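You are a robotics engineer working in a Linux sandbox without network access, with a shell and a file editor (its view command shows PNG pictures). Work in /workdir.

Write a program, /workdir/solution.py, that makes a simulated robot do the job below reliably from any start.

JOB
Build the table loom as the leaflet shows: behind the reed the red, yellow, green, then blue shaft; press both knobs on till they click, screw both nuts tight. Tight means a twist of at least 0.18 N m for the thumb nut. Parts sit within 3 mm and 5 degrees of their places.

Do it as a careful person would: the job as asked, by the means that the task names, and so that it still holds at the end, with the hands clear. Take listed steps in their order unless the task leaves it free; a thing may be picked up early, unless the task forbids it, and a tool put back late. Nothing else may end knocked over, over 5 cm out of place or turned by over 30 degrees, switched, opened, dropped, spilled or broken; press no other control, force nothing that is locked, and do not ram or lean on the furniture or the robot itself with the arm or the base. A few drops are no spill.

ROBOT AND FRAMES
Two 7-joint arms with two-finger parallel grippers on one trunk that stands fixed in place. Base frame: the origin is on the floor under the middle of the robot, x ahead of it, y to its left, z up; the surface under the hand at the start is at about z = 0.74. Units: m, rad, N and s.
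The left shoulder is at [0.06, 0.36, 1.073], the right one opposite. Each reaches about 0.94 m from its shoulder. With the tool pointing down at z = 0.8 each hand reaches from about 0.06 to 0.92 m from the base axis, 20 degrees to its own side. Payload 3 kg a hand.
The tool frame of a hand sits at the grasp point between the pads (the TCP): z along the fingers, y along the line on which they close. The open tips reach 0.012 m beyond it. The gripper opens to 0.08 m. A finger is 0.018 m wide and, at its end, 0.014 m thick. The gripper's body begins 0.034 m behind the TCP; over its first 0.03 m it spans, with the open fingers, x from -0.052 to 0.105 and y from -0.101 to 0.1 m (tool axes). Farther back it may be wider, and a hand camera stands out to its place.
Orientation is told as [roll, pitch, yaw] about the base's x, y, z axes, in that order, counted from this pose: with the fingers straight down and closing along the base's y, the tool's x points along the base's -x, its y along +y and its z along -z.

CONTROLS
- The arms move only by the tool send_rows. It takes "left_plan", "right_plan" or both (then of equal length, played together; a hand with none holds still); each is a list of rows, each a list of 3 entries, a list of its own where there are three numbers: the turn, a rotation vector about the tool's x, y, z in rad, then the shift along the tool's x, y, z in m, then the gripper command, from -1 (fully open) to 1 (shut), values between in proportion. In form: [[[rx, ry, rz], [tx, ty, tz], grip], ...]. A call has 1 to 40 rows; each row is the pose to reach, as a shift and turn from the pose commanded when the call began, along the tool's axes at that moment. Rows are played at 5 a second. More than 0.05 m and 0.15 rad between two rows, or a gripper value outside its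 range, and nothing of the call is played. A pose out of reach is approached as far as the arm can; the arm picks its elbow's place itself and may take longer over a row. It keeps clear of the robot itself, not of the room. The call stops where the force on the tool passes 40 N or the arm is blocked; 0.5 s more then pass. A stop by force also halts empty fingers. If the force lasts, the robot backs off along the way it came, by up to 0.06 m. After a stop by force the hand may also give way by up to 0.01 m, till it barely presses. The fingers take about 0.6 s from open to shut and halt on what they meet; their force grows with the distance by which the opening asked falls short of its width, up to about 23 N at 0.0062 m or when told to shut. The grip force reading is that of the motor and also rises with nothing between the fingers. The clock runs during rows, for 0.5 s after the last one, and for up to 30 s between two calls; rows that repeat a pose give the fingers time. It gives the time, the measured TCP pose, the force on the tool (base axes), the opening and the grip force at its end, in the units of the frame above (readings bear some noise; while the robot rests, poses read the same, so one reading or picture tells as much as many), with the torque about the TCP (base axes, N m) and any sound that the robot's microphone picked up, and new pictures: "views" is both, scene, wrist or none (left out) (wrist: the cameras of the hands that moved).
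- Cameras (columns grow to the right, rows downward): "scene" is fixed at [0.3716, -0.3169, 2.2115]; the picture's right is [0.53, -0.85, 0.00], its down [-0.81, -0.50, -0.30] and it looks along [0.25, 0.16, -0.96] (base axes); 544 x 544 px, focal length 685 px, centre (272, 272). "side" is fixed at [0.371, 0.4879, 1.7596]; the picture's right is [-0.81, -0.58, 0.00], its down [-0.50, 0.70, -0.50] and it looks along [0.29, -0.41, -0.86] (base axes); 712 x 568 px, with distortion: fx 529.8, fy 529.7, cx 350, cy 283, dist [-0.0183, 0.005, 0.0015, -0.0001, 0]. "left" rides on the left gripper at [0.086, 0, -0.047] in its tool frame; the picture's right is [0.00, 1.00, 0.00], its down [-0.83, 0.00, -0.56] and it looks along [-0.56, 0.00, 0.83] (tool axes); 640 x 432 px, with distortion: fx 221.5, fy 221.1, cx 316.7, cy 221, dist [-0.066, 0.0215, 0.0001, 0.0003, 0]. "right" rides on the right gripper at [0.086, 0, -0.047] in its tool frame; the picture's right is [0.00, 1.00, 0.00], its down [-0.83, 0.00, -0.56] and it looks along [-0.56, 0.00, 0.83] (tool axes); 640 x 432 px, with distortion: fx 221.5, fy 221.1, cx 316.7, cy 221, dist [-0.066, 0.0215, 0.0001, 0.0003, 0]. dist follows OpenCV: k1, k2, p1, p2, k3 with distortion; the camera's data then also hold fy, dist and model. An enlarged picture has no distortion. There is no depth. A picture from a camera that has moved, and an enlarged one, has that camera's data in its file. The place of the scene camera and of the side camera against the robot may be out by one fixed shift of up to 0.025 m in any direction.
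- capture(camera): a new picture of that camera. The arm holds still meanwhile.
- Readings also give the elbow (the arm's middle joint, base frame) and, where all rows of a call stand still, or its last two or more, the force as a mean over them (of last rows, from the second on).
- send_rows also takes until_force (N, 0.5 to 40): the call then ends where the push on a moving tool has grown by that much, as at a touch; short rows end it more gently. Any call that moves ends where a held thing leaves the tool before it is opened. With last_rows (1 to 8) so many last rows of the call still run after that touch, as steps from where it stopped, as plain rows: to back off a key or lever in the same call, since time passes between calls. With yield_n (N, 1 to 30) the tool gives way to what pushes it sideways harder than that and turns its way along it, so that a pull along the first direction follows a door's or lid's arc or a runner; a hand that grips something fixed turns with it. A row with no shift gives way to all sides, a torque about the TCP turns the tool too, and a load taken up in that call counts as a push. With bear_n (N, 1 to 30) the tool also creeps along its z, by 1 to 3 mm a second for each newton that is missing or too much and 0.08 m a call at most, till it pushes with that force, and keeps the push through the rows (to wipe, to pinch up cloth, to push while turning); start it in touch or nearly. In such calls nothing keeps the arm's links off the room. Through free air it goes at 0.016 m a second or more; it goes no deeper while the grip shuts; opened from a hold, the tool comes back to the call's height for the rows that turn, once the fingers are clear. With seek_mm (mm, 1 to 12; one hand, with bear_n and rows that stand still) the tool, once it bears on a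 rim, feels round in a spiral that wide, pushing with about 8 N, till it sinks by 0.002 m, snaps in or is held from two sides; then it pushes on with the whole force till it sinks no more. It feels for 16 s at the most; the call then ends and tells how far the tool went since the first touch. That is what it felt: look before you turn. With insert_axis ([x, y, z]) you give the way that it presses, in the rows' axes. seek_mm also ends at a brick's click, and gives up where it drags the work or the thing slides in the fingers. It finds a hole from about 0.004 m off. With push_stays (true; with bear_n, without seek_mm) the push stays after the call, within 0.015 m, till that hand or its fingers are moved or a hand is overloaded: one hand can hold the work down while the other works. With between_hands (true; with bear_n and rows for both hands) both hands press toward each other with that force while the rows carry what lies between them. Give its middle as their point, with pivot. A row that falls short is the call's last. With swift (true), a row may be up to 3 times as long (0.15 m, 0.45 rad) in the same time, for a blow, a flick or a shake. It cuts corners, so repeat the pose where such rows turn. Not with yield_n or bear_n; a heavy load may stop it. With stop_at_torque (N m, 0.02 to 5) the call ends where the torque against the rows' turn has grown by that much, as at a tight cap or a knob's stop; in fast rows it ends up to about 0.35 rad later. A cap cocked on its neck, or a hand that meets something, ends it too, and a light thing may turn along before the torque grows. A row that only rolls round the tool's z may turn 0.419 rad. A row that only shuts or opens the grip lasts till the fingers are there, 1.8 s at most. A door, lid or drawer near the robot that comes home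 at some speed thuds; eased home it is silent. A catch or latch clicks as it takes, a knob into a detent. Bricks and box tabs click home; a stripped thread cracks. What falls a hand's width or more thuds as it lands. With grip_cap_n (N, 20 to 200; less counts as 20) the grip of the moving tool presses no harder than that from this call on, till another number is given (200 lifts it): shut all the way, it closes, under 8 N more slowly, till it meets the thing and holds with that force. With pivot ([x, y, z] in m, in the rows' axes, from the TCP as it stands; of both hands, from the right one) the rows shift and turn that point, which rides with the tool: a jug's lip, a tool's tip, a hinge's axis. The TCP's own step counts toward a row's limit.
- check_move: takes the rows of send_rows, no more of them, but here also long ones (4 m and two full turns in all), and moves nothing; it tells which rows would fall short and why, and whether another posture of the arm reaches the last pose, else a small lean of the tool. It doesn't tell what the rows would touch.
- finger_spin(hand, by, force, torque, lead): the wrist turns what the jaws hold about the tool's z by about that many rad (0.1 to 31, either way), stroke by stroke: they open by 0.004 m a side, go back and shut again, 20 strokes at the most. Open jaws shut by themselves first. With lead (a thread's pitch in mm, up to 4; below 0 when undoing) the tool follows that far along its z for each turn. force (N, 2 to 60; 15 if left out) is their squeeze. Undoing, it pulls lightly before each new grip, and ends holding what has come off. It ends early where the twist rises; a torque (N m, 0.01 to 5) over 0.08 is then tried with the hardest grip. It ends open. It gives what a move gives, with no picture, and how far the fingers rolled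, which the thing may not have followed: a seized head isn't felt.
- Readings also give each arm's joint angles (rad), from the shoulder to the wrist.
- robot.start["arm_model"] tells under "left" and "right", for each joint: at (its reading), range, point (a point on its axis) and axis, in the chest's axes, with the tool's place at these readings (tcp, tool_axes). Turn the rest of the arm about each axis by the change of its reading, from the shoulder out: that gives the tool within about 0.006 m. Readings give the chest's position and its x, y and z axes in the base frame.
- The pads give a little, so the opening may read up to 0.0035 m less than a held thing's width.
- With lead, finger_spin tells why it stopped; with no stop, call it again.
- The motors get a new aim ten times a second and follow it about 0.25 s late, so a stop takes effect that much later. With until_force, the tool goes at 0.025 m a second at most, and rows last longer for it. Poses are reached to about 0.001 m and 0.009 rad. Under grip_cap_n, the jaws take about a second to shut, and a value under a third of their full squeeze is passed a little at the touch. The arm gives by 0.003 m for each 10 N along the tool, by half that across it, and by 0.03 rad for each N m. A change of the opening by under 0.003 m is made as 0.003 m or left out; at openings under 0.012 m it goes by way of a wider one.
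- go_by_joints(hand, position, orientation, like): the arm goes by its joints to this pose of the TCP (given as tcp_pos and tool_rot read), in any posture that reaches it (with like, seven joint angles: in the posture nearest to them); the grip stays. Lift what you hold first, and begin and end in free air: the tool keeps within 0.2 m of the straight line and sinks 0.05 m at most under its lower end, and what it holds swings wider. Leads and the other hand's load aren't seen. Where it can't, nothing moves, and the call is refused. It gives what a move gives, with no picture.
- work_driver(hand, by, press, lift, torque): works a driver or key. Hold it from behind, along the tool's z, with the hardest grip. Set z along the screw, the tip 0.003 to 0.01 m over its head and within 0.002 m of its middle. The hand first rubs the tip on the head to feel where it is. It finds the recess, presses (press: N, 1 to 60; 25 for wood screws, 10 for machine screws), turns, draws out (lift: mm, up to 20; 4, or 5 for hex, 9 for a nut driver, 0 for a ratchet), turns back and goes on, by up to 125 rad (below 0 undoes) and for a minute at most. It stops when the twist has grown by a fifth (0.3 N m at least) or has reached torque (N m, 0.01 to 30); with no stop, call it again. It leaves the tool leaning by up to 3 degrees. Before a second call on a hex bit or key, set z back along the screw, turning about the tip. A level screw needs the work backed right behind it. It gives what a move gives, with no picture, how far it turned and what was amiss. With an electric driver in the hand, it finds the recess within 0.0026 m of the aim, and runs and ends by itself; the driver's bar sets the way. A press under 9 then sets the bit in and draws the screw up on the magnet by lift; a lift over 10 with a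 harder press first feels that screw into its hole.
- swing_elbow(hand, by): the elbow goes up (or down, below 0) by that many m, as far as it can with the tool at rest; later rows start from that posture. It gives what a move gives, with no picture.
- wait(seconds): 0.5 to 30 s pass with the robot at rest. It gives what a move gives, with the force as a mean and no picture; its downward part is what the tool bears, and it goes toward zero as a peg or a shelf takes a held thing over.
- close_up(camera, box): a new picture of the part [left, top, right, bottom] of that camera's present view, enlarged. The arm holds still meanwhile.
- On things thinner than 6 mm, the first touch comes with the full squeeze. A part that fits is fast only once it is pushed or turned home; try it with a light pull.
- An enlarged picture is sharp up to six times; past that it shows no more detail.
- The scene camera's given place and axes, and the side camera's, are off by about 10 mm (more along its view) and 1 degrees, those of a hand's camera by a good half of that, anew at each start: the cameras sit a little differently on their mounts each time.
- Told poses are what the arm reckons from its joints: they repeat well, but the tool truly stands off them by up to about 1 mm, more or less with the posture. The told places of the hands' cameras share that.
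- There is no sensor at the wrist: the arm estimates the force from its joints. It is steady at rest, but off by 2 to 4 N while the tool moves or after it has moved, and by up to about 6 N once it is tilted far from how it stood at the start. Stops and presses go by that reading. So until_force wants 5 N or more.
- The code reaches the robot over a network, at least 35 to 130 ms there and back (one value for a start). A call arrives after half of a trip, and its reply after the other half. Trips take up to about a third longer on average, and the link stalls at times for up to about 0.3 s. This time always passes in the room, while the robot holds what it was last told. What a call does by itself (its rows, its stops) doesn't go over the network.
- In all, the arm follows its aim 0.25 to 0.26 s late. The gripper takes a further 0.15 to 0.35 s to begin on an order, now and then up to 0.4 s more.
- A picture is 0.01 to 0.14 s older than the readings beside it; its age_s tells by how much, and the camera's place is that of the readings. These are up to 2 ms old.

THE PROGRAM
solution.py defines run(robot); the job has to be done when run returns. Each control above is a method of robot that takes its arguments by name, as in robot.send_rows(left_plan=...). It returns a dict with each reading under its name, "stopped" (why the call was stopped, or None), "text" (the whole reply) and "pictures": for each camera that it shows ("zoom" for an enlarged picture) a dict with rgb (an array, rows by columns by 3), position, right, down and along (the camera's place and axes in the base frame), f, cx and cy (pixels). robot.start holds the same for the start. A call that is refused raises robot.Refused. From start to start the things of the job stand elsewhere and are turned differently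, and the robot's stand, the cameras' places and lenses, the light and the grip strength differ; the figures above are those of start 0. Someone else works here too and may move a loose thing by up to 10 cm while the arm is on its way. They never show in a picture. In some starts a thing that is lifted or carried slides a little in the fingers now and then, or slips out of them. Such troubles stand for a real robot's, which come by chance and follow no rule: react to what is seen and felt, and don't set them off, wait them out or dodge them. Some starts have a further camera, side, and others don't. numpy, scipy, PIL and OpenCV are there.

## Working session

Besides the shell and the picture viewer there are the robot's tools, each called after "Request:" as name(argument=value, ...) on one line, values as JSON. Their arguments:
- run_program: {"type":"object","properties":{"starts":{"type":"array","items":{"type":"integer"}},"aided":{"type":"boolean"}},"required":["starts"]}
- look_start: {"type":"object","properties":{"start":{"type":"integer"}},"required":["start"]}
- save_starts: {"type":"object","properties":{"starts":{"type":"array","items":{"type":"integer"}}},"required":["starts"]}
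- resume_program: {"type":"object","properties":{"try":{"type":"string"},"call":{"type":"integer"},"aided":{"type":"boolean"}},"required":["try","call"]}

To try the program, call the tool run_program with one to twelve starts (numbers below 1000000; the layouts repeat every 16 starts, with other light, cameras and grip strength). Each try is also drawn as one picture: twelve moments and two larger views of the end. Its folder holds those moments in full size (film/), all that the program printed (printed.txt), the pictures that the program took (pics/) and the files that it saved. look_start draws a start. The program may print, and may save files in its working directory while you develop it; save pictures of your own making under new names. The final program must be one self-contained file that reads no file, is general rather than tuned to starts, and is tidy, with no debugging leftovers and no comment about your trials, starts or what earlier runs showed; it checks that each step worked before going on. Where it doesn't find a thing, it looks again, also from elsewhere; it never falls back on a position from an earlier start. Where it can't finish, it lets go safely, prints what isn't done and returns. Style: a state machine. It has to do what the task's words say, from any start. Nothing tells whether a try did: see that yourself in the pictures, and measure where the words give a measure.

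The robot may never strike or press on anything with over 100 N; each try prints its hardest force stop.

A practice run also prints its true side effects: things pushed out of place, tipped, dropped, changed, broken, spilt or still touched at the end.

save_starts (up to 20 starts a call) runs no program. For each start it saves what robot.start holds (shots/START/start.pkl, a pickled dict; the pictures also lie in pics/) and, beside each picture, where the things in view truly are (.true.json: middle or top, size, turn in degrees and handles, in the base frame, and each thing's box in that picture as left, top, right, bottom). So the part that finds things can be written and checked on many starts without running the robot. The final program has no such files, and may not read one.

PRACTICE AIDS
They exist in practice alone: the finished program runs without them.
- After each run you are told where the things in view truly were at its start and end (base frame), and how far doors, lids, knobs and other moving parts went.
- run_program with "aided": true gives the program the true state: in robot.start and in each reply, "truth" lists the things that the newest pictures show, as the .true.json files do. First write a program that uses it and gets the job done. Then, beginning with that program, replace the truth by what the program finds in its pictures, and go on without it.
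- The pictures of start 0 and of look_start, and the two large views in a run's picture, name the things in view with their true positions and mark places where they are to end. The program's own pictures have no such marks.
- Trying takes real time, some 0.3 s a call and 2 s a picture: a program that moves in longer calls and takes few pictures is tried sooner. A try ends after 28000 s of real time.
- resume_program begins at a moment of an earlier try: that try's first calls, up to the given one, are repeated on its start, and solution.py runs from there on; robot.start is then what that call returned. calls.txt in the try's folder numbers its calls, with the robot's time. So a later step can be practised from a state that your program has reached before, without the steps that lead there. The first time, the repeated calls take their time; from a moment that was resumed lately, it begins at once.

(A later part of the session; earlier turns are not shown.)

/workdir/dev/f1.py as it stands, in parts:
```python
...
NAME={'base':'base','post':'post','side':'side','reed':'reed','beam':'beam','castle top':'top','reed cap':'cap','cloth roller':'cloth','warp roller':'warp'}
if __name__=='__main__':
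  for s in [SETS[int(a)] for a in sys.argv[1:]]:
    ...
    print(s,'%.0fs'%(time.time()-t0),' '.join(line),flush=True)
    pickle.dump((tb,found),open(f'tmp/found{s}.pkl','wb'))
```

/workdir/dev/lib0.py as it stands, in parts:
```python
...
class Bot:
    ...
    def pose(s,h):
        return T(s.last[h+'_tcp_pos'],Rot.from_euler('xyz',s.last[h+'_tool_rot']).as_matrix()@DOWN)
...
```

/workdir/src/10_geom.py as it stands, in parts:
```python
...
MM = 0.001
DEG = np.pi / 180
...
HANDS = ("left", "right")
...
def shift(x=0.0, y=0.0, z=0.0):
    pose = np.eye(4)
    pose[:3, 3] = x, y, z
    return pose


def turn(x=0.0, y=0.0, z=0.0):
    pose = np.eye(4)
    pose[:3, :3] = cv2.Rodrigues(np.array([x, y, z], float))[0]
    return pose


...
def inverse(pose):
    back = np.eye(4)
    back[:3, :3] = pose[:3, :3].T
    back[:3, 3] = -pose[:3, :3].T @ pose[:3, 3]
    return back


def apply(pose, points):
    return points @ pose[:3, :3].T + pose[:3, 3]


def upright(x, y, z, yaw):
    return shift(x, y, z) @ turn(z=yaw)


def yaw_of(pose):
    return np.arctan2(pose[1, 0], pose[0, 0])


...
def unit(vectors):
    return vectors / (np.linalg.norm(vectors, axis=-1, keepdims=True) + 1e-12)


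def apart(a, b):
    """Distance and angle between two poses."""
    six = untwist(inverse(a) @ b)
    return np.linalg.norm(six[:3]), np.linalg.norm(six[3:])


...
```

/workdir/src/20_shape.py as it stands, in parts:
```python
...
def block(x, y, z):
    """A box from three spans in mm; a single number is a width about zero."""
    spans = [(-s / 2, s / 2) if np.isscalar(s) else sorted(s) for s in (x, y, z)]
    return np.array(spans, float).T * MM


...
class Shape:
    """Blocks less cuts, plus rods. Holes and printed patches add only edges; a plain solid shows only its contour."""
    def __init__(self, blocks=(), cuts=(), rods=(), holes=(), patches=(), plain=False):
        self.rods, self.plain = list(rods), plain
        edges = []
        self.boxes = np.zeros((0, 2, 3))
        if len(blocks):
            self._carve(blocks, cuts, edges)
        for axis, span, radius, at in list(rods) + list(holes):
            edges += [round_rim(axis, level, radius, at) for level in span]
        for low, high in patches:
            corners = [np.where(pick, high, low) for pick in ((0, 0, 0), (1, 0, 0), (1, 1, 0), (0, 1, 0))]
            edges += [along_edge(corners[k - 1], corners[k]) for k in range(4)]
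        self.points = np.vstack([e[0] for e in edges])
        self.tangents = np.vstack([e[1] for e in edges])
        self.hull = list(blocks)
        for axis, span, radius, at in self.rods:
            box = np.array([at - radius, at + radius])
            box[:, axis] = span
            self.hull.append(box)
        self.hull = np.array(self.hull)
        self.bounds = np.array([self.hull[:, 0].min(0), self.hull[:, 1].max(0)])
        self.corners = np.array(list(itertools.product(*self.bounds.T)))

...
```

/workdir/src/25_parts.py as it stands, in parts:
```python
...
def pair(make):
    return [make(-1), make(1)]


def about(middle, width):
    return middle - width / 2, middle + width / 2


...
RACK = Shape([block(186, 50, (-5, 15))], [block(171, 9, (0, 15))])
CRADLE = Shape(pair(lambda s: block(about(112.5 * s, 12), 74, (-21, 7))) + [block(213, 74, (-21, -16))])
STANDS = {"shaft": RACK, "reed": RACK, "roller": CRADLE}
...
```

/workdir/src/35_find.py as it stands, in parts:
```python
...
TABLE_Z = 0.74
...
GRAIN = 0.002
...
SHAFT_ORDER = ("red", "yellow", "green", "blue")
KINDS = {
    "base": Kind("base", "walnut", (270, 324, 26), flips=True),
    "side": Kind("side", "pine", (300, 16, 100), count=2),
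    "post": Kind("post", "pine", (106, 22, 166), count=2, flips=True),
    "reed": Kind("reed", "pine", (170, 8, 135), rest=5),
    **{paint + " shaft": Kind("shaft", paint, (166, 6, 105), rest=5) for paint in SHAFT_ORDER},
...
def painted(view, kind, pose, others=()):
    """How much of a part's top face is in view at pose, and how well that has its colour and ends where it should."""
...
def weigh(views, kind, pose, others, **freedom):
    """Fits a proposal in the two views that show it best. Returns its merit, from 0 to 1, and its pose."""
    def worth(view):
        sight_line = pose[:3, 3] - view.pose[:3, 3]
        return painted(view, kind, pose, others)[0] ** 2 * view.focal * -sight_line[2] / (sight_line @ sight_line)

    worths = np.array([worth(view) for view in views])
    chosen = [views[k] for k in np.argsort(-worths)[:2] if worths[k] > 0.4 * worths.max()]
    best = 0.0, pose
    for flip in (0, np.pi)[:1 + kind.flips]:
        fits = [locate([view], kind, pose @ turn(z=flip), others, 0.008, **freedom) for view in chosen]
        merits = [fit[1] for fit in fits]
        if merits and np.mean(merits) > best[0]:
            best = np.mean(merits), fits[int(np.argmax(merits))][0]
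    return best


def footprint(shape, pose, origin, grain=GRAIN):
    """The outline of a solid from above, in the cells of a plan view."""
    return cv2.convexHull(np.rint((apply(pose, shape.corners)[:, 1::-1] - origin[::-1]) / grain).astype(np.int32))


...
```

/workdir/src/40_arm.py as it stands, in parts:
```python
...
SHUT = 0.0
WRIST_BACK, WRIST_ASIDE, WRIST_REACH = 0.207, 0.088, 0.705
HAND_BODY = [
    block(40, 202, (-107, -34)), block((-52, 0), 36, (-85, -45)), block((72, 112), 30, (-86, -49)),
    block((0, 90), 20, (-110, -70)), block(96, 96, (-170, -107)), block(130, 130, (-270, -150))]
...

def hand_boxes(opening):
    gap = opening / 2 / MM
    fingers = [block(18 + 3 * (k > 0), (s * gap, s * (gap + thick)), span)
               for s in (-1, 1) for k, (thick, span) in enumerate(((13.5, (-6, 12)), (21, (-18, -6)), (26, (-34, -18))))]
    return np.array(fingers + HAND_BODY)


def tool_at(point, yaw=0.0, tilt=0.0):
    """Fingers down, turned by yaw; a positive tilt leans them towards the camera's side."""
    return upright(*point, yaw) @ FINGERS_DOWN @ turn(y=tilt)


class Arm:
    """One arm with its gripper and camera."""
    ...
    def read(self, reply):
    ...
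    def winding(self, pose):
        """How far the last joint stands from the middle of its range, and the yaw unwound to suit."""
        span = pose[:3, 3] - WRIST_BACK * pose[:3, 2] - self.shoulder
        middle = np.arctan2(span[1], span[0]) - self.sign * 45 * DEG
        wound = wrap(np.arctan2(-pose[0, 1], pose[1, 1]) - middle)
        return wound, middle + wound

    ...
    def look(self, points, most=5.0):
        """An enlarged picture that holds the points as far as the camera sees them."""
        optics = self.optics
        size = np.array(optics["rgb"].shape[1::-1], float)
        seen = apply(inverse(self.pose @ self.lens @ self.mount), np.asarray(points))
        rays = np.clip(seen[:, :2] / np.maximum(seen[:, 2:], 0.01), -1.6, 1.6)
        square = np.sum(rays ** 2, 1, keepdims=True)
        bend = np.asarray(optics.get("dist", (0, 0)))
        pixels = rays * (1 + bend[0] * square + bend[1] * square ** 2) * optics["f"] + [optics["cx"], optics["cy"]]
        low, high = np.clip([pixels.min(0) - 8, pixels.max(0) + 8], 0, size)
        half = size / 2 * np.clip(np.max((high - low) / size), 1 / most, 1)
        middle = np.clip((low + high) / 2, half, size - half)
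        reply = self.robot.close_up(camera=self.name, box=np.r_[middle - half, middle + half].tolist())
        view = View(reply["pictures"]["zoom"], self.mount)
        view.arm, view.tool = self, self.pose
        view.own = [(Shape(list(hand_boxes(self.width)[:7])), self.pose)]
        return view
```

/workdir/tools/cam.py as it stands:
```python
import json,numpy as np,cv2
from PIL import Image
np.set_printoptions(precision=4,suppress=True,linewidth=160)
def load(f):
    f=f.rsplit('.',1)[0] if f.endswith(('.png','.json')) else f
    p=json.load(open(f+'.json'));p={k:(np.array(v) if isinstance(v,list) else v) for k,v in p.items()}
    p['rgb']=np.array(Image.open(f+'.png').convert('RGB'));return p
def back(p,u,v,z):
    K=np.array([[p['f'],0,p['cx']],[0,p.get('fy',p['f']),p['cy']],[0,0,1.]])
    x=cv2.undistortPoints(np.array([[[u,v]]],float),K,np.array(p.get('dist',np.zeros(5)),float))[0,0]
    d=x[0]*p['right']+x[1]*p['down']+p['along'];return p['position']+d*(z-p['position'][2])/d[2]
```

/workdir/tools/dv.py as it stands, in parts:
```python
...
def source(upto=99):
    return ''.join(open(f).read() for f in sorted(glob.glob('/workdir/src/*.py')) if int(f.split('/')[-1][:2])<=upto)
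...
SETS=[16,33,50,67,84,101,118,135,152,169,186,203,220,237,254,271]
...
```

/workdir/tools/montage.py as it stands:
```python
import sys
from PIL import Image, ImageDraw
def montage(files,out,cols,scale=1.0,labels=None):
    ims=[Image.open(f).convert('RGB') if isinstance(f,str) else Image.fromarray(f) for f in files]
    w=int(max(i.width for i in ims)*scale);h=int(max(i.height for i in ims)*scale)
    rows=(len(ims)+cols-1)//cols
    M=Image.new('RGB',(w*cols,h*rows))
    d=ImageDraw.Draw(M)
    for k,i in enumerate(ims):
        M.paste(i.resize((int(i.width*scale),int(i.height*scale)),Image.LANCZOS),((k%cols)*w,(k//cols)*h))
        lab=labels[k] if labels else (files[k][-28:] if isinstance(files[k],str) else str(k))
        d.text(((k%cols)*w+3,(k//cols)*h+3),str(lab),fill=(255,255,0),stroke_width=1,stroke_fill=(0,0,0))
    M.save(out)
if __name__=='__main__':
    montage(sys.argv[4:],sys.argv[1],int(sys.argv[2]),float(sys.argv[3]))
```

```bash
cd /workdir; python - <<'EOF'
p='/workdir/src/35_find.py'
s=open(p).read()
s=s.replace('''        merits = [fit[1] for fit in fits]
''','''        merits = [merit * min(1, 0.4 + painted(view, kind, at, others)[0]) for view, (at, merit) in zip(chosen, fits)]
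''')
open(p,'w').write(s)
p='/workdir/src/20_shape.py'
s=open(p).read()
old=s[s.index("        self.hull = list(blocks)"):s.index("        self.corners =")]
new='''        filled = list(self.boxes)
        for axis, span, radius, at in self.rods:
            filled.append(np.array([at - radius, at + radius]))
            filled[-1][:, axis] = span
        self.filled = np.array(filled)
        self.bounds = np.array([self.filled[:, 0].min(0), self.filled[:, 1].max(0)])
'''
s=s.replace(old,new)
s+='''class Room:
    """The boxes of a number of placed solids, for asking how near something comes to them."""

    def __init__(self, solids):
        self.middles = np.vstack([apply(pose, shape.filled.mean(1)) for shape, pose in solids])
        self.axes = np.vstack([np.tile(pose[:3, :3].T, (len(shape.filled), 1, 1)) for shape, pose in solids])
        self.halves = np.vstack([(shape.filled[:, 1] - shape.filled[:, 0]) / 2 for shape, _ in solids])

    def gap(self, boxes, pose, most=0.04):
        """The least distance of boxes at pose from the solids, as far as a parting plane shows it."""
        middles, halves, own = apply(pose, boxes.mean(1)), (boxes[:, 1] - boxes[:, 0]) / 2, pose[:3, :3].T
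        between = self.middles[:, None] - middles
        rough = np.abs(between @ own.T) - halves - np.einsum("mj,mjk->mk", self.halves, np.abs(self.axes @ own.T))[:, None]
        solid, box = np.nonzero(rough.max(2) < most)
        if not len(solid):
            return most
        axes = self.axes[solid]
        crossed = unit(np.cross(axes[:, :, None], own).reshape(-1, 9, 3))
        normals = np.concatenate([axes, crossed], 1)
        gaps = (np.abs(np.einsum("nad,nd->na", normals, between[solid, box]))
                - np.einsum("naj,nj->na", np.abs(normals @ axes.transpose(0, 2, 1)), self.halves[solid])
                - np.einsum("naj,nj->na", np.abs(normals @ own.T), halves[box]))
        gaps[np.abs(normals).sum(2) < 0.5] = -1
        return min(most, np.maximum(gaps.max(1), rough[solid, box].max(1)).min())


'''
open(p,'w').write(s)
EOF
cat > src/50_bench.py <<'EOF'
# ---------------------------------------------------------------- the loom and the bench

class Seat:
    """A place in the loom, in mm in the base's frame, for a kind of part.

    depth is the way from the first possible touch to the place; hosts name the seats that carry it.
    """

    def __init__(self, name, kind, at, depth, hosts=(), yaw=0, pitch=0, drop=0):
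        self.name, self.kind, self.hosts = name, kind, hosts
        self.pose = upright(*np.array(at) * MM, yaw * DEG) @ turn(y=pitch * DEG)
        self.depth, self.drop = depth * MM, drop * MM
        self.part = None


def leaflet():
    """The steps of the leaflet in their order; the seats within one step may be filled in any order."""
    ends = (("left", -1), ("right", 1))
    sides, posts = ("left side", "right side"), ("left post", "right post")
    rollers = (("cloth", -92), ("warp", 92))
    return [
        [Seat(end + " side", "side", (113 * s, 0, 10), 16, yaw=90) for end, s in ends],
        [Seat(use + " roller", use + " roller", (0, y, 79), 36, sides) for use, y in rollers],
        [Seat(use + " knob", "knob", (123, y, 79), 19, (use + " roller",), pitch=90) for use, y in rollers],
        [Seat(end + " beam", "beam", (0, y, 94), 16, sides) for end, y in (("front", -132), ("back", 132))],
        [Seat(end + " post", "post", (87 * s, 14, 10), 16, yaw=90 * s) for end, s in ends],
        *[[Seat(paint + " shaft", paint + " shaft", (0, 24 * k - 22, 62), 114, posts)] for k, paint in enumerate(SHAFT_ORDER)],
        [Seat("castle top", "castle top", (0, 14, 176), 28, posts)],
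        [Seat(end + " nut", "nut", (91 * s, 14, 192), 12, (end + " post",)) for end, s in ends],
        [Seat("reed", "reed", (0, -58, 10), 16, drop=10)],
        [Seat("reed cap", "reed cap", (0, -58, 133), 12, ("reed",))],
    ]


class Part:
    """One part of the loom, loose or in its seat."""

    def __init__(self, name, pose):
        self.name, self.kind, self.pose = name, KINDS[name], pose
        self.shape = self.kind.shape
        self.seat = None


class Bench:
    """What is known of the table and of the things on it."""

    def __init__(self, bounds):
        self.bounds = bounds
        (front, right), (_, left) = bounds / MM
        self.table = Shape([block((front, 2000), (right, left), (TABLE_Z / MM - 100, TABLE_Z / MM))]), np.eye(4)
        self.parts, self.stands = [], []
        self.free = np.zeros([len(np.arange(low, high, GRAIN)) for low, high in bounds.T], bool)

    @property
    def base(self):
        return self.named("base")[0]

    def named(self, name):
        return [part for part in self.parts if part.name == name]

    def loose(self, name):
        return [part for part in self.named(name) if not part.seat]

    def solids(self, *but):
        return [(part.shape, part.pose) for part in self.parts if part not in but] + self.stands

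    def room(self, *but):
        return Room(self.solids(*but) + [self.table])

    def add(self, name, pose):
        part = Part(name, pose)
        self.parts.append(part)
        stand = STANDS.get(part.kind.form)
        if stand and all(apart(pose, known)[0] > 0.02 for _, known in self.stands):
            self.stands.append((stand, pose))
        return part

    def move_base(self, pose):
        """The base is found at pose, and with it all that is fitted."""
        change = pose @ inverse(self.base.pose)
        for part in self.parts:
            if part.seat or part is self.base:
                part.pose = change @ part.pose

    def cells(self, solids, margin=0.0):
        """The cells of the table's map that lie under solids, or under the hull of each group of them."""
        covered = np.zeros(self.free.shape, np.uint8)
        for group in solids:
            hull = cv2.convexHull(np.vstack([footprint(shape, pose, self.bounds[0]) for shape, pose in group]))
            cv2.fillConvexPoly(covered, hull, 1)
            cv2.polylines(covered, [hull], True, 1, 1 + 2 * int(margin / GRAIN))
        return covered > 0


EOF
cat > src/60_plan.py <<'EOF'
# ---------------------------------------------------------------- choosing hand and grip

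class Grasp:
    """How a form of part may be held: across its width, at a height and an offset along it (mm), with a tilt."""

    def __init__(self, width, heights, offsets=(0,), tilts=(0,), leans=(0,), spins=2):
        self.width = width * MM
        self.leans = np.array(leans) * DEG
        self.spins = [turn(z=angle) for angle in np.arange(spins) * 2 * np.pi / spins]
        self.grips = []
        for (rank, height), offset, tilt in itertools.product(enumerate(heights), offsets, tilts):
            cost = 0.3 * rank + (offset / 30) ** 2 + ((tilt - tilts[0]) / 25) ** 2
            for yaw in (0, np.pi)[:1 + (spins == 1)]:
                self.grips.append((cost, tool_at((offset * MM, 0, height * MM), yaw, tilt * DEG)))


def both_ways(*values):
    return (0,) + tuple(sign * value for value in values for sign in (1, -1))


GRASPS = {
    "side": Grasp(16, (88, 94), both_ways(15), both_ways(10, 20, 30, 38)),
    "post": Grasp(22, (157, 164), both_ways(14, 28), both_ways(10, 20, 30, 40), spins=1),
    "beam": Grasp(16, (16, 19), both_ways(20, 40), both_ways(10, 20, 30)),
    "top": Grasp(44, (14.5, 17), both_ways(20, 40), both_ways(10, 20, 30)),
    "cap": Grasp(22, (27,), both_ways(20, 40), both_ways(10, 20, 30)),
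    "shaft": Grasp(6, (101, 104), both_ways(15), both_ways(10), both_ways(4, 8, 12, 16)),
    "reed": Grasp(8, (138,), both_ways(15, 30), both_ways(10), both_ways(6, 12, 16, 20, 24)),
    "roller": Grasp(31, (1,), both_ways(15), both_ways(10, 20), spins=1),
    "knob": Grasp(33, (17, 19), (0,), (0, 15, 30, 40, 45, 50), spins=24),
    "nut": Grasp(25, (14.5, 16.5), (0,), both_ways(15, 30), spins=12),
}
FINGER_ROOM = (0.009, 0.006, 0.0035)
BACK_OFF = 0.07
MOST_WINDING = 148 * DEG


def raised(pose, height):
    return shift(z=height) @ pose


def backed(tool, way):
    return tool @ shift(z=-way)


def strain(arm, room, tools, opening, least=0.001):
    """What it costs to have the hand at all of these poses; infinite where it cannot be there."""
    slack = min(arm.slack(tool) for tool in tools)
    wound = abs(arm.winding(tools[0])[0])
    if slack < 0 or wound > MOST_WINDING:
        return np.inf
    boxes, gap = hand_boxes(opening), 1.0
    for tool in tools:
        gap = min(gap, room.gap(boxes, tool, 0.01))
        if gap < least:
            return np.inf
    return 2 * np.exp(-slack / 0.015) + 3 * np.exp(-gap / 0.002) + (wound / MOST_WINDING) ** 6


class Move:
    """One hand takes a part by a grip and brings it to a goal: a seat or a free spot."""

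    def __init__(self, cost, arm, part, grip, taking, putting, seat=None):
        self.cost, self.arm, self.part, self.grip, self.seat = cost, arm, part, grip, seat
        self.spin, self.lean, self.opening = taking
        self.goal = putting


def taking_tool(pose, grip, spin, lean):
    """The tool's pose on a standing part; with a lean the fingers pinch it at a slant."""
    return pose @ spin @ shift(*grip[:3, 3]) @ turn(x=lean) @ shift(*-grip[:3, 3]) @ grip


def best_taking(arm, bench, part, pose, grip):
    """The cheapest way to take a part that stands at pose: its cost, and spin, lean and opening."""
    grasp, best = GRASPS[part.kind.form], (np.inf, None)
    others = bench.solids(part) + [bench.table]
    for spin in grasp.spins:
        room = None
        for lean in grasp.leans:
            tool = taking_tool(pose, grip, spin, lean)
            tools = [tool, backed(tool, 0.02), backed(tool, 0.045), raised(tool, 0.02)]
            if min(arm.slack(t) for t in tools) < 0 or (lean / 0.15) ** 2 > best[0]:
                continue
            room = room or Room(others + [(part.shape, pose @ spin)])
            for spare in FINGER_ROOM:
                opening = grasp.width + 2 * spare + 0.024 * abs(np.sin(lean))
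                cost = strain(arm, room, tools, opening) + (lean / 0.15) ** 2
                if cost < best[0]:
                    best = cost, (spin, lean, opening)
    return best


def best_putting(arm, bench, part, goal, grip, seat=None):
    """The cheapest way to put a held part at goal: its cost, and the goal as the part is to be turned."""
    grasp, best = GRASPS[part.kind.form], (np.inf, None)
    if seat and part.kind.form == "nut" and grip[2, 2] > -0.999:
        return best
    room, (drop, depth) = bench.room(part), (seat.drop, seat.depth) if seat else (0, 0.01)
    for spin in grasp.spins:
        tools = [goal @ spin @ shift(z=way) @ grip for way in (drop, (drop + depth) / 2, depth + 0.01)]
        cost = strain(arm, room, tools + [backed(tools[0], 0.03)], grasp.width + 2 * FINGER_ROOM[-1], 0.0005)
        if cost < best[0]:
            best = cost, goal @ spin
    return best


def grip_costs(arms, bench, part, goal, seat=None):
    """All pairs of hand and grip with which a part can be put at goal."""
    options = []
    for arm, (cost, grip) in itertools.product(arms, GRASPS[part.kind.form].grips):
        extra, putting = best_putting(arm, bench, part, goal, grip, seat)
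        if putting is not None:
            options.append((cost + extra, arm, grip, putting))
    return sorted(options, key=lambda option: option[0])


def best_move(bench, part, pose, options, seat=None):
    """The cheapest of the options by which the part can also be taken from pose, or None."""
    best = None
    for cost, arm, grip, putting in options:
        if best and cost >= best.cost:
            break
        extra, taking = best_taking(arm, bench, part, pose, grip)
        if taking and (not best or cost + extra < best.cost):
            best = Move(cost + extra, arm, part, grip, taking, putting, seat)
    return best


EOF
cat > dev/p1.py <<'EOF'
import sys;sys.path.insert(0,'tools')
from dv import *
exec(source(60))
import time
class R: start=pickle.load(open('shots/0/start.pkl','rb'))
arms=[Arm(R,h) for h in HANDS]
def bench_of(s):
    tb,found=pickle.load(open(f'tmp/found{s}.pkl','rb'));b=Bench(tb)
    for n,m,p in found: b.add(n,p)
    return b
def desc(m):
    g=m.grip;t=np.arctan2(g[2,0],-g[2,2])/DEG
    return '%s%.1f(t%.0f o%.0f%s)'%(m.arm.name[0].upper(),m.cost,t,g[0,3]*1e3,' l%.0f'%(m.lean/DEG) if m.lean else '')
if __name__=='__main__':
  xb,dy=float(sys.argv[1]),float(sys.argv[2])
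  for s in [SETS[int(a)] for a in sys.argv[3:]]:
    t0=time.time();b=bench_of(s);yc=b.named('reed')[0].pose[1,3];B=b.base.pose
    T=upright(xb,yc+dy,0.74,np.sign(yaw_of(B))*np.pi/2)
    swept=b.cells([[(b.base.shape,B),(b.base.shape,T)]],0.008)
    block_=[p for p in b.parts if p is not b.base and (b.cells([[(p.shape,p.pose)]])&swept).any()]
    line=['yc%.2f'%yc,'rev' if yaw_of(B)>0 else '','inway:'+','.join(p.name for p in block_)]
    for k,p in enumerate(block_):
        p.pose=upright(0.54,yc+0.56+0.07*k,0.74,0) if p.kind.round else upright(0.87,yc+0.3,0.74,np.pi/2)
    b.base.pose=T
    for step in leaflet():
        for seat in step:
            best=None;parts=b.loose(seat.kind);opts=grip_costs(arms,b,parts[0],T@seat.pose,seat)
            for p in parts:
                m=best_move(b,p,p.pose,opts,seat)
                if m and (not best or m.cost<best.cost): best=m
            p=best.part if best else parts[0]
            line.append(seat.name.replace(' shaft','').replace(' roller','R').replace(' ','')[:9]+':'+(desc(best) if best else ('RELAY' if opts else 'NOPUT')))
            p.pose=T@seat.pose;p.seat=seat
    print(s,'%.0fs'%(time.time()-t0),' '.join(line),flush=True)
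EOF
export OMP_NUM_THREADS=1; (python dev/p1.py 0.62 0.28 0 1 2 3 4 5 6 7 > tmp/o1 2>&1 &) ; python dev/p1.py 0.62 0.28 8 9 10 11 12 13 14 15 > tmp/o2 2>&1; sleep 10; cat tmp/o1 tmp/o2
```

```text
16 4s yc-0.34 rev inway: leftside:L0.4(t-10 o0) rightside:L1.6(t-10 o-15) clothR:R0.8(t0 o0) warpR:RELAY clothknob:L3.7(t40 o0) warpknob:L1.0(t15 o0) frontbeam:L2.3(t-10 o-20) backbeam:L2.7(t0 o20) leftpost:R0.7(t0 o0) rightpost:R2.5(t-20 o-28) red:R0.8(t0 o0 l-4) yellow:R2.0(t0 o0) green:R5.1(t0 o0 l-12) blue:R1.9(t0 o0) castletop:L0.6(t0 o0) leftnut:L1.1(t0 o0) rightnut:L0.9(t0 o0) reed:NOPUT reedcap:NOPUT
33 3s yc-0.34  inway:knob leftside:L0.1(t0 o0) rightside:L0.4(t-10 o0) clothR:R0.3(t0 o0) warpR:RELAY clothknob:R1.9(t15 o0) warpknob:R6.6(t40 o0) frontbeam:L0.6(t0 o0) backbeam:L2.9(t-10 o-20) leftpost:R2.3(t-10 o-28) rightpost:R1.7(t-20 o-14) red:R0.7(t0 o0 l-4) yellow:R2.0(t0 o0) green:R5.0(t0 o0 l-12) blue:R1.9(t0 o0) castletop:L1.2(t-10 o0) leftnut:L0.9(t0 o0) rightnut:L1.7(t0 o0) reed:NOPUT reedcap:NOPUT
50 3s yc-0.44  inway: leftside:L0.4(t-10 o0) rightside:L3.5(t30 o15) clothR:R0.3(t0 o0) warpR:RELAY clothknob:R1.1(t15 o0) warpknob:R5.7(t45 o0) frontbeam:L2.4(t-10 o0) backbeam:RELAY leftpost:R0.9(t0 o0) rightpost:R1.5(t-20 o-14) red:R1.0(t0 o0 l-4) yellow:R2.0(t0 o0) green:R5.3(t0 o0 l-12) blue:R1.9(t0 o0) castletop:RELAY leftnut:L1.0(t0 o0) rightnut:RELAY reed:NOPUT reedcap:NOPUT
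67 3s yc-0.39  inway:nut leftside:L0.1(t0 o0) rightside:L1.2(t-10 o-15) clothR:R0.3(t0 o0) warpR:RELAY clothknob:R1.0(t15 o0) warpknob:RELAY frontbeam:L1.2(t0 o0) backbeam:RELAY leftpost:R0.9(t0 o0) rightpost:R3.1(t-30 o-28) red:R0.7(t0 o0 l-4) yellow:R2.0(t0 o0) green:R4.8(t0 o0 l-12) blue:R1.9(t0 o0) castletop:L0.9(t0 o0) leftnut:L0.9(t0 o0) rightnut:RELAY reed:NOPUT reedcap:NOPUT
84 3s yc-0.44  inway:nut leftside:L0.3(t-10 o0) rightside:L3.4(t30 o15) clothR:R0.3(t0 o0) warpR:RELAY clothknob:R1.2(t15 o0) warpknob:R4.7(t45 o0) frontbeam:L4.2(t-10 o-40) backbeam:RELAY leftpost:R1.8(t-20 o-14) rightpost:RELAY red:R0.8(t0 o0 l-4) yellow:R2.0(t0 o0) green:R5.1(t0 o0 l-12) blue:R1.9(t0 o0) castletop:L1.3(t-10 o0) leftnut:R0.9(t0 o0) rightnut:RELAY reed:NOPUT reedcap:NOPUT
101 3s yc-0.39  inway: leftside:L0.1(t0 o0) rightside:L1.2(t-10 o-15) clothR:R0.3(t0 o0) warpR:RELAY clothknob:R1.0(t15 o0) warpknob:R4.6(t45 o0) frontbeam:L0.6(t0 o0) backbeam:RELAY leftpost:R0.9(t0 o0) rightpost:R3.1(t-30 o-28) red:R0.8(t0 o0 l-4) yellow:R2.0(t0 o0) green:R5.0(t0 o0 l-12) blue:R1.9(t0 o0) castletop:L1.8(t-10 o0) leftnut:L1.0(t0 o0) rightnut:RELAY reed:NOPUT reedcap:NOPUT
118 3s yc-0.39  inway:knob leftside:L0.1(t0 o0) rightside:L1.3(t-10 o-15) clothR:R0.3(t0 o0) warpR:RELAY clothknob:R1.0(t15 o0) warpknob:R4.3(t45 o0) frontbeam:L1.7(t-10 o-20) backbeam:L4.9(t-20 o-20) leftpost:R0.9(t0 o0) rightpost:R2.3(t-30 o-14) red:R0.8(t0 o0 l-4) yellow:R2.0(t0 o0) green:R4.8(t0 o0 l-12) blue:R1.9(t0 o0) castletop:RELAY leftnut:L0.9(t0 o0) rightnut:R2.1(t0 o0) reed:NOPUT reedcap:NOPUT
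135 4s yc-0.24  inway: leftside:L0.2(t0 o0) rightside:L2.3(t-20 o-15) clothR:R0.3(t0 o0) warpR:RELAY clothknob:L7.2(t50 o0) warpknob:RELAY frontbeam:L0.9(t0 o0) backbeam:L1.4(t0 o0) leftpost:R1.6(t0 o0) rightpost:R1.0(t-10 o-14) red:R1.0(t0 o0 l-4) yellow:R2.0(t0 o0) green:R5.6(t0 o0 l-12) blue:R2.0(t0 o0) castletop:L1.1(t0 o0) leftnut:L0.9(t0 o0) rightnut:L1.0(t0 o0) reed:NOPUT reedcap:NOPUT
152 3s yc-0.24  inway: leftside:L0.2(t-10 o0) rightside:L0.5(t-10 o0) clothR:R0.3(t0 o0) warpR:RELAY clothknob:L7.3(t50 o0) warpknob:RELAY frontbeam:L2.2(t-10 o0) backbeam:L1.9(t-10 o-20) leftpost:R2.3(t0 o-28) rightpost:R2.1(t-30 o-14) red:R1.0(t0 o0 l-4) yellow:R2.0(t0 o0) green:R5.8(t0 o0 l-12) blue:R2.1(t0 o0) castletop:L0.6(t0 o0) leftnut:L0.9(t0 o0) rightnut:L1.0(t0 o0) reed:NOPUT reedcap:NOPUT
169 4s yc-0.39  inway:knob,nut leftside:L0.3(t-10 o0) rightside:L1.3(t-10 o-15) clothR:R0.3(t0 o0) warpR:RELAY clothknob:R1.0(t15 o0) warpknob:R4.6(t45 o0) frontbeam:L3.8(t-10 o-40) backbeam:RELAY leftpost:R1.0(t0 o0) rightpost:R2.2(t-30 o-14) red:R0.8(t0 o0 l-4) yellow:R2.0(t0 o0) green:R5.1(t0 o0 l-12) blue:R1.9(t0 o0) castletop:L1.3(t-10 o0) leftnut:L0.9(t0 o0) rightnut:RELAY reed:NOPUT reedcap:NOPUT
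186 4s yc-0.34 rev inway:knob leftside:L0.4(t-10 o0) rightside:L0.1(t0 o0) clothR:R0.8(t0 o0) warpR:RELAY clothknob:L3.6(t40 o0) warpknob:L1.0(t15 o0) frontbeam:L2.7(t-10 o-20) backbeam:L1.2(t-10 o0) leftpost:R0.9(t-10 o-14) rightpost:R1.0(t-10 o-14) red:R0.8(t0 o0 l-4) yellow:R1.9(t0 o0) green:R4.9(t0 o0 l-12) blue:R1.9(t0 o0) castletop:L0.7(t0 o0) leftnut:L1.1(t0 o0) rightnut:L1.0(t0 o0) reed:NOPUT reedcap:NOPUT
203 4s yc-0.34  inway:knob leftside:L0.2(t0 o0) rightside:L0.7(t-10 o-15) clothR:R0.3(t0 o0) warpR:RELAY clothknob:R1.8(t15 o0) warpknob:R4.5(t45 o0) frontbeam:L1.5(t-10 o-20) backbeam:RELAY leftpost:R0.8(t0 o0) rightpost:R1.3(t-20 o-14) red:R0.7(t0 o0 l-4) yellow:R2.0(t0 o0) green:R5.1(t0 o0 l-12) blue:R1.9(t0 o0) castletop:L1.4(t-10 o0) leftnut:L0.9(t0 o0) rightnut:L1.7(t0 o0) reed:NOPUT reedcap:NOPUT
220 3s yc-0.29  inway: leftside:L0.3(t-10 o0) rightside:L0.7(t-10 o-15) clothR:R0.3(t0 o0) warpR:RELAY clothknob:R1.2(t15 o0) warpknob:RELAY frontbeam:L1.0(t-10 o0) backbeam:L4.0(t0 o-40) leftpost:R0.8(t0 o0) rightpost:R1.0(t-10 o-14) red:R0.9(t0 o0 l-4) yellow:R2.0(t0 o0) green:R5.2(t0 o0 l-12) blue:R1.9(t0 o0) castletop:L2.7(t-10 o-20) leftnut:L1.0(t0 o0) rightnut:L1.1(t0 o0) reed:NOPUT reedcap:NOPUT
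237 3s yc-0.34  inway:knob,nut leftside:L0.1(t0 o0) rightside:L0.5(t-10 o0) clothR:R0.3(t0 o0) warpR:RELAY clothknob:R1.1(t15 o0) warpknob:R4.5(t45 o0) frontbeam:L1.1(t0 o0) backbeam:L3.2(t-10 o0) leftpost:R1.0(t-10 o-14) rightpost:R0.9(t-10 o-14) red:R0.8(t0 o0 l-4) yellow:R2.0(t0 o0) green:R5.0(t0 o0 l-12) blue:R1.9(t0 o0) castletop:L0.7(t0 o0) leftnut:L0.9(t0 o0) rightnut:L1.7(t0 o0) reed:NOPUT reedcap:NOPUT
254 3s yc-0.34  inway:knob leftside:L0.1(t0 o0) rightside:L0.4(t-10 o0) clothR:R0.3(t0 o0) warpR:RELAY clothknob:R1.1(t15 o0) warpknob:R4.5(t45 o0) frontbeam:L1.0(t-10 o0) backbeam:L5.3(t0 o-40) leftpost:R0.8(t0 o0) rightpost:R0.9(t-10 o-14) red:R0.7(t0 o0 l-4) yellow:R2.0(t0 o0) green:R5.0(t0 o0 l-12) blue:R1.9(t0 o0) castletop:RELAY leftnut:L0.9(t0 o0) rightnut:RELAY reed:NOPUT reedcap:NOPUT
271 3s yc-0.34  inway: leftside:L0.4(t0 o0) rightside:L0.6(t-10 o0) clothR:R0.3(t0 o0) warpR:RELAY clothknob:R1.6(t15 o0) warpknob:RELAY frontbeam:L1.3(t-10 o0) backbeam:L5.4(t0 o-40) leftpost:R1.6(t-10 o-14) rightpost:R5.0(t-40 o-28) red:R0.7(t0 o0 l-4) yellow:R2.0(t0 o0) green:R5.1(t0 o0 l-12) blue:R1.9(t0 o0) castletop:L2.6(t-20 o-20) leftnut:L1.0(t0 o0) rightnut:L1.7(t0 o0) reed:NOPUT reedcap:NOPUT
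```

```bash
cd /workdir; python - <<'EOF'
p='/workdir/src/40_arm.py'
s=open(p).read()
old=s[s.index("def hand_boxes"):s.index("def tool_at")]
new='''def finger_boxes(opening):
    gap = opening / 2 / MM
    return [block(wide, (s * gap, s * (gap + thick)), span) for s in (-1, 1) for wide, thick, span in FINGER]


def hand_boxes(opening):
    return np.array(finger_boxes(opening) + HAND_BODY)


'''
s=s.replace(old,new)
s=s.replace("HAND_BODY = [","FINGER = [(18, 13.5, (-6, 12)), (19, 17, (-11, -6)), (20, 21, (-18, -11)), (22, 26, (-34, -18))]\nHAND_BODY = [")
s=s.replace("Shape(list(hand_boxes(self.width)[:7]))","Shape(finger_boxes(self.width) + HAND_BODY[:1])")
open(p,'w').write(s)
p='/workdir/src/60_plan.py'
s=open(p).read()
s=s.replace('''    def __init__(self, width, heights, offsets=(0,), tilts=(0,), leans=(0,), spins=2):
        self.width = width * MM
        self.leans = np.array(leans) * DEG
        self.spins = [turn(z=angle) for angle in np.arange(spins) * 2 * np.pi / spins]
        self.grips = []
        for (rank, height), offset, tilt in itertools.product(enumerate(heights), offsets, tilts):
            cost = 0.3 * rank + (offset / 30) ** 2 + ((tilt - tilts[0]) / 25) ** 2
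            for yaw in (0, np.pi)[:1 + (spins == 1)]:
''','''    def __init__(self, width, heights, offsets=(0,), tilts=(0,), leans=(0,), spins=2, rolls=(0,)):
        self.width = width * MM
        self.leans = np.array(leans) * DEG
        self.spins = [turn(z=2 * np.pi * k / spins) @ turn(x=roll * DEG) for k in range(spins) for roll in rolls]
        self.grips = []
        for (rank, height), offset, tilt in itertools.product(enumerate(heights), offsets, tilts):
            cost = 0.3 * rank + (offset / 30) ** 2 + (tilt / 25) ** 2
            for yaw in (0, np.pi)[:1 + (spins == 1)]:
''')
s=s.replace('''Grasp(31, (1,), both_ways(15), both_ways(10, 20), spins=1)''','''Grasp(31, (1, 5), both_ways(15), both_ways(10, 20), spins=1, rolls=both_ways(10, 16, 20))''')
s=s.replace('''"post": Grasp(22, (157, 164), both_ways(14, 28), both_ways(10, 20, 30, 40), spins=1)''','''"post": Grasp(22, (157, 164), both_ways(14, 28, 40), both_ways(10, 20, 30, 40, 48), both_ways(8), spins=1)''')
s=s.replace('''Grasp(8, (138,)''','''Grasp(8, (139,)''').replace("Grasp(22, (27,),","Grasp(22, (27, 28.5),")
s=s.replace('''    if slack < 0 or wound > MOST_WINDING:''','''    slant = np.arccos(min(1, -tools[0][2, 2]))
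    if slack < 0 or wound > MOST_WINDING or slant > 56 * DEG:''')
s=s.replace("+ (wound / MOST_WINDING) ** 6","+ (wound / MOST_WINDING) ** 6 + slant ** 2")
s=s.replace('''    if seat and part.kind.form == "nut" and grip[2, 2] > -0.999:
        return best
''','''    if seat and part.name == "nut" and grip[2, 2] > -0.999:
        return best
    if seat and part.name == "knob" and goal[1, 2] * arm.sign < 0:
        return best
''')
open(p,'w').write(s)
p='/workdir/src/50_bench.py'
s=open(p).read()
s=s.replace("16, drop=10)","16, drop=10.5)")
open(p,'w').write(s)
p='/workdir/dev/p1.py'
s=open(p).read()
old=s[s.index("    for step in leaflet():"):s.index("    print(s,")]
new='''    for step in leaflet():
      while step:
        res=[]
        for seat in step:
            best=None;parts=b.loose(seat.kind);opts=grip_costs(arms,b,parts[0],T@seat.pose,seat)
            for p in parts:
                m=best_move(b,p,p.pose,opts,seat)
                if m and (not best or m.cost<best.cost): best=m
            res.append((best.cost if best else -1,seat,best,parts,opts))
        _,seat,best,parts,opts=max(res,key=lambda r:r[0]);step.remove(seat)
        p=best.part if best else parts[0]
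        if not best or best.cost>2.5: line.append(seat.name.replace(' shaft','').replace(' roller','R').replace(' ','')[:9]+':'+(desc(best) if best else ('RELAY' if opts else 'NOPUT')))
        p.pose=T@seat.pose;p.seat=seat
'''
s=s.replace(old,new)
open(p,'w').write(s)
EOF
sed -i 's/Shape(list(hand_boxes(v\[.width.\])\[:7\]))/Shape(finger_boxes(v["width"])+HAND_BODY[:1])/' dev/f1.py
export OMP_NUM_THREADS=1; (python dev/p1.py 0.62 0.295 0 1 2 3 4 5 6 7 > tmp/o1 2>&1 &) ; python dev/p1.py 0.62 0.295 8 9 10 11 12 13 14 15 > tmp/o2 2>&1; sleep 10; cat tmp/o1 tmp/o2
```

```text
16 9s yc-0.34 rev inway: warpR:RELAY clothknob:L5.3(t45 o0) warpknob:L4.7(t40 o0) backbeam:L2.7(t0 o20) green:R5.1(t0 o0 l-12) reed:R11.0(t0 o0 l-24)
33 8s yc-0.34  inway:knob,knob warpR:RELAY warpknob:R5.9(t45 o0) clothknob:RELAY backbeam:L2.6(t-10 o-20) frontbeam:L2.7(t0 o40) green:R5.1(t0 o0 l-12) reed:R11.0(t0 o0 l-24)
50 7s yc-0.44  inway: rightside:L3.0(t-20 o-15) warpR:RELAY warpknob:R5.8(t45 o0) clothknob:R6.0(t40 o0) backbeam:R5.6(t-20 o-40) frontbeam:RELAY green:R5.4(t0 o0 l-12) rightnut:RELAY reed:R11.4(t0 o0 l-24)
67 7s yc-0.39  inway:nut warpR:RELAY warpknob:R5.7(t45 o0) clothknob:RELAY backbeam:L4.3(t-20 o-20) frontbeam:RELAY rightpost:R3.7(t-30 o-28) green:R4.9(t0 o0 l-12) reed:R10.9(t0 o0 l-24)
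84 7s yc-0.44  inway:nut rightside:L2.6(t20 o15) warpR:RELAY warpknob:R5.5(t45 o0) clothknob:R4.9(t40 o0) backbeam:R5.7(t-20 o-40) frontbeam:RELAY rightpost:R7.5(t-40 o-40 l-8) green:R5.2(t0 o0 l-12) rightnut:RELAY reed:R11.4(t0 o0 l-24)
101 7s yc-0.39  inway: warpR:RELAY warpknob:R5.7(t45 o0) clothknob:R4.7(t40 o0) backbeam:L3.7(t-20 o-20) frontbeam:RELAY rightpost:R3.6(t-30 o-28) green:R5.1(t0 o0 l-12) rightnut:RELAY reed:R10.9(t0 o0 l-24) reedcap:L4.1(t0 o-40)
118 7s yc-0.39  inway:knob warpR:RELAY warpknob:R5.5(t45 o0) clothknob:R4.7(t40 o0) backbeam:L3.8(t-20 o-20) frontbeam:RELAY rightpost:R2.8(t-30 o-14) green:R4.9(t0 o0 l-12) castletop:RELAY rightnut:RELAY reed:R11.0(t0 o0 l-24) reedcap:L2.6(t0 o-20)
135 7s yc-0.24  inway: warpR:RELAY clothknob:RELAY warpknob:RELAY green:R5.7(t0 o0 l-12) reed:RELAY
152 8s yc-0.24  inway: warpR:RELAY clothknob:RELAY warpknob:RELAY leftpost:R2.6(t0 o-14) rightpost:R2.6(t-20 o-28) green:R5.9(t0 o-15 l-12) reed:RELAY reedcap:L4.3(t0 o-40)
169 8s yc-0.39  inway:knob,nut warpR:RELAY warpknob:R5.7(t45 o0) clothknob:R4.7(t40 o0) backbeam:L4.5(t-20 o-20) frontbeam:RELAY rightpost:R2.8(t-30 o-14) green:R5.2(t0 o0 l-12) reed:R11.0(t0 o0 l-24)
186 8s yc-0.34 rev inway:knob warpR:RELAY warpknob:L5.3(t45 o0) clothknob:L4.9(t40 o0) green:R5.0(t0 o0 l-12) reed:R10.9(t0 o0 l-24)
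203 8s yc-0.34  inway:knob warpR:RELAY clothknob:RELAY warpknob:R5.7(t45 o0) frontbeam:RELAY green:R5.1(t0 o0 l-12) reed:R10.8(t0 o0 l-24)
220 8s yc-0.29  inway: warpR:RELAY warpknob:R6.1(t45 o0) clothknob:RELAY frontbeam:L3.3(t0 o40) green:R5.3(t0 o0 l-12) reed:R11.1(t0 o0 l-24)
237 7s yc-0.34  inway:knob,nut warpR:RELAY warpknob:R5.7(t45 o0) clothknob:R4.7(t40 o0) green:R5.0(t0 o0 l-12) reed:R10.8(t0 o0 l-24)
254 8s yc-0.34  inway:knob warpR:RELAY warpknob:R5.7(t45 o0) clothknob:R4.8(t40 o0) frontbeam:L3.5(t0 o40) green:R5.1(t0 o0 l-12) leftnut:RELAY reed:R10.9(t0 o0 l-24)
271 7s yc-0.34  inway:beam warpR:RELAY warpknob:R5.9(t45 o0) clothknob:RELAY frontbeam:RELAY rightpost:R5.1(t-30 o-28 l-8) green:R5.1(t0 o0 l-12) castletop:L2.8(t-20 o-20) reed:R11.0(t0 o0 l-24)
```

```bash
cd /workdir; sed -i 's/0.207, 0.088, 0.705/0.207, 0.088, 0.715/' src/40_arm.py; cat > tmp/t.py <<'EOF'
import sys;sys.path.insert(0,'tools');sys.path.insert(0,'dev')
from p1 import *
b=bench_of(33);p=b.named('warp roller')[0];b.parts.remove(b.named('cloth roller')[0]);print(p.pose)
for h in (1,5):
 for yaw in (0,np.pi):
  for roll in (-20,-16,16,20):
    tool=p.pose@turn(x=roll*DEG)@tool_at((0,0,h*MM),yaw)
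    bx=hand_boxes(0.038)
    names=[q.name for q in b.parts if q is not p]+['stand']*len(b.stands)+['table']
    g=[(round(Room([s]).gap(bx,tool)*1e3,1),n) for s,n in zip(b.solids(p)+[b.table],names)]+[(round(Room([(p.shape,p.pose@turn(x=roll*DEG))]).gap(bx,tool)*1e3,1),'self')]
    print(h,round(yaw),roll,[(float(a),n) for a,n in sorted(g)[:3]],round(arms[1].winding(tool)[0]/DEG))
EOF
python tmp/t.py
```

```text
[[-0.0012  1.      0.      0.6625]
 [-1.     -0.0012  0.0002 -0.3653]
 [ 0.0002 -0.      1.      0.7606]
 [ 0.      0.      0.      1.    ]]
1 0 -20 [(-7.3, 'yellow shaft'), (-5.5, 'stand'), (-0.8, 'table')] -135
1 0 -16 [(-11.7, 'yellow shaft'), (-3.5, 'stand'), (1.1, 'table')] -135
1 0 16 [(-3.5, 'stand'), (1.1, 'table'), (3.5, 'self')] -135
1 0 20 [(-5.5, 'stand'), (-0.8, 'table'), (3.5, 'self')] -135
1 3 -20 [(-7.3, 'yellow shaft'), (-5.5, 'stand'), (-0.8, 'table')] 45
1 3 -16 [(-11.7, 'yellow shaft'), (-3.5, 'stand'), (1.1, 'table')] 45
1 3 16 [(-3.5, 'stand'), (1.1, 'table'), (3.5, 'self')] 45
1 3 20 [(-5.5, 'stand'), (-0.8, 'table'), (3.5, 'self')] 45
5 0 -20 [(-11.3, 'yellow shaft'), (-1.7, 'stand'), (2.9, 'table')] -135
5 0 -16 [(-15.7, 'yellow shaft'), (0.3, 'stand'), (3.5, 'self')] -135
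5 0 16 [(0.3, 'stand'), (3.5, 'self'), (4.9, 'table')] -135
5 0 20 [(-1.7, 'stand'), (2.9, 'table'), (3.5, 'self')] -134
5 3 -20 [(-11.3, 'yellow shaft'), (-1.7, 'stand'), (2.9, 'table')] 45
5 3 -16 [(-15.7, 'yellow shaft'), (0.3, 'stand'), (3.5, 'self')] 45
5 3 16 [(0.3, 'stand'), (3.5, 'self'), (4.9, 'table')] 45
5 3 20 [(-1.7, 'stand'), (2.9, 'table'), (3.5, 'self')] 46
```

```bash
cd /workdir; python - <<'EOF'
p='/workdir/src/60_plan.py'
s=open(p).read()
s=s.replace("Grasp(31, (1, 5), both_ways(15), both_ways(10, 20), spins=1, rolls=both_ways(10, 16, 20))","Grasp(31, (1, 4, 6.5), both_ways(15), both_ways(10, 20), spins=1, rolls=both_ways(10, 13, 16))")
open(p,'w').write(s)
p='/workdir/src/25_parts.py'
s=open(p).read()
s=s.replace("+ [block(213, 74, (-21, -16))])","\n               + pair(lambda s: block(213, about(37 * s, 16), (-21, -15))))")
open(p,'w').write(s)
EOF
sed -i 's/for h in (1,5)/for h in (4,6.5)/; s/(-20,-16,16,20)/(10,13,16)/; s/(0,np.pi):/(np.pi,):/' tmp/t.py; python tmp/t.py | tail -6
export OMP_NUM_THREADS=1; (python dev/p1.py 0.61 0.29 0 1 2 3 4 5 6 7 > tmp/o1 2>&1 &) ; python dev/p1.py 0.61 0.29 8 9 10 11 12 13 14 15 > tmp/o2 2>&1; sleep 10; cat tmp/o1 tmp/o2
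```

```text
4 3 10 [(1.2, 'stand'), (1.5, 'stand'), (1.6, 'yellow shaft')] 45
4 3 13 [(-0.4, 'stand'), (-0.1, 'stand'), (3.5, 'self')] 45
4 3 16 [(-0.8, 'stand'), (-0.5, 'stand'), (3.5, 'self')] 45
6.5 3 10 [(1.6, 'yellow shaft'), (3.5, 'self'), (3.6, 'stand')] 45
6.5 3 13 [(2.0, 'stand'), (2.3, 'stand'), (3.5, 'self')] 45
6.5 3 16 [(0.5, 'stand'), (0.8, 'stand'), (3.5, 'self')] 45
16 10s yc-0.34 rev inway: warpR:R2.7(t0 o0) clothknob:L5.3(t45 o0) warpknob:L4.7(t40 o0) green:R4.4(t0 o0 l-8) reed:R8.6(t0 o0 l-20)
33 9s yc-0.34  inway:knob,knob warpknob:R5.6(t45 o0) clothknob:RELAY green:R4.3(t0 o0 l-8) reed:R8.6(t0 o0 l-20)
50 8s yc-0.44  inway: warpknob:R5.6(t45 o0) clothknob:R5.5(t40 o0) backbeam:R4.8(t-20 o-20) frontbeam:L2.6(t0 o-20) green:R4.7(t0 o0 l-8) rightnut:RELAY reed:R9.0(t0 o0 l-20)
67 9s yc-0.39  inway:nut warpknob:R5.5(t45 o0) clothknob:RELAY backbeam:L2.8(t-10 o-20) frontbeam:L3.3(t0 o40) rightpost:R3.2(t-30 o-14) green:R4.0(t0 o0 l-8) reed:R8.5(t0 o0 l-20)
84 8s yc-0.44  inway:nut warpknob:R5.5(t45 o0) clothknob:R4.8(t40 o0) backbeam:R4.8(t-20 o-20) frontbeam:L2.9(t20 o20) rightpost:R6.1(t-30 o-40 l-8) green:R4.3(t0 o0 l-8) rightnut:RELAY reed:R9.1(t0 o15 l-20)
101 9s yc-0.39  inway: warpknob:R5.5(t45 o0) clothknob:R4.7(t40 o0) backbeam:L2.5(t-10 o-20) rightpost:R3.0(t-30 o-14) green:R4.3(t0 o0 l-8) reed:R8.5(t0 o0 l-20) reedcap:L3.4(t0 o-20)
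118 9s yc-0.39  inway:knob warpknob:R5.5(t45 o0) clothknob:R4.7(t40 o0) backbeam:L2.7(t-10 o-20) frontbeam:L3.2(t-10 o-20) green:R3.9(t0 o0 l-8) castletop:RELAY reed:R8.6(t0 o0 l-20)
135 8s yc-0.24  inway: clothknob:RELAY warpknob:RELAY green:R4.8(t0 o-15 l-8) reed:R10.9(t0 o0 l-24)
152 9s yc-0.24  inway: clothknob:RELAY warpknob:RELAY green:R5.0(t0 o0 l-12) reed:R10.8(t0 o0 l-24) reedcap:L3.8(t0 o-20)
169 10s yc-0.39  inway:knob,nut warpR:RELAY warpknob:R5.5(t45 o0) clothknob:R4.7(t40 o0) backbeam:L2.8(t-10 o-20) frontbeam:RELAY green:R4.4(t0 o0 l-8) reed:R8.6(t0 o0 l-20)
186 10s yc-0.34 rev inway:knob warpR:R2.7(t0 o0) clothknob:L5.3(t45 o0) warpknob:L4.8(t40 o0) green:R4.2(t0 o0 l-8) reed:R8.6(t0 o0 l-20)
203 9s yc-0.34  inway:knob clothknob:RELAY warpknob:R5.5(t45 o0) frontbeam:RELAY green:R4.4(t0 o0 l-8) reed:R8.4(t0 o0 l-20)
220 8s yc-0.29  inway: warpknob:R5.6(t45 o0) clothknob:RELAY green:R4.6(t0 o0 l-8) reed:R8.8(t0 o0 l-20)
237 9s yc-0.34  inway:knob,nut warpknob:R5.5(t45 o0) clothknob:R4.7(t40 o0) green:R4.3(t0 o0 l-8) reed:R8.4(t0 o0 l-20)
254 9s yc-0.34  inway:knob warpknob:R5.5(t45 o0) clothknob:R4.8(t40 o0) green:R4.3(t0 o0 l-8) leftnut:RELAY reed:R8.5(t0 o0 l-20)
271 8s yc-0.34  inway:beam warpknob:R5.7(t45 o0) clothknob:RELAY frontbeam:RELAY rightpost:R4.3(t-30 o-14 l-8) green:R4.4(t0 o0 l-8) castletop:L2.6(t-20 o-20) reed:R8.6(t0 o0 l-20)
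```

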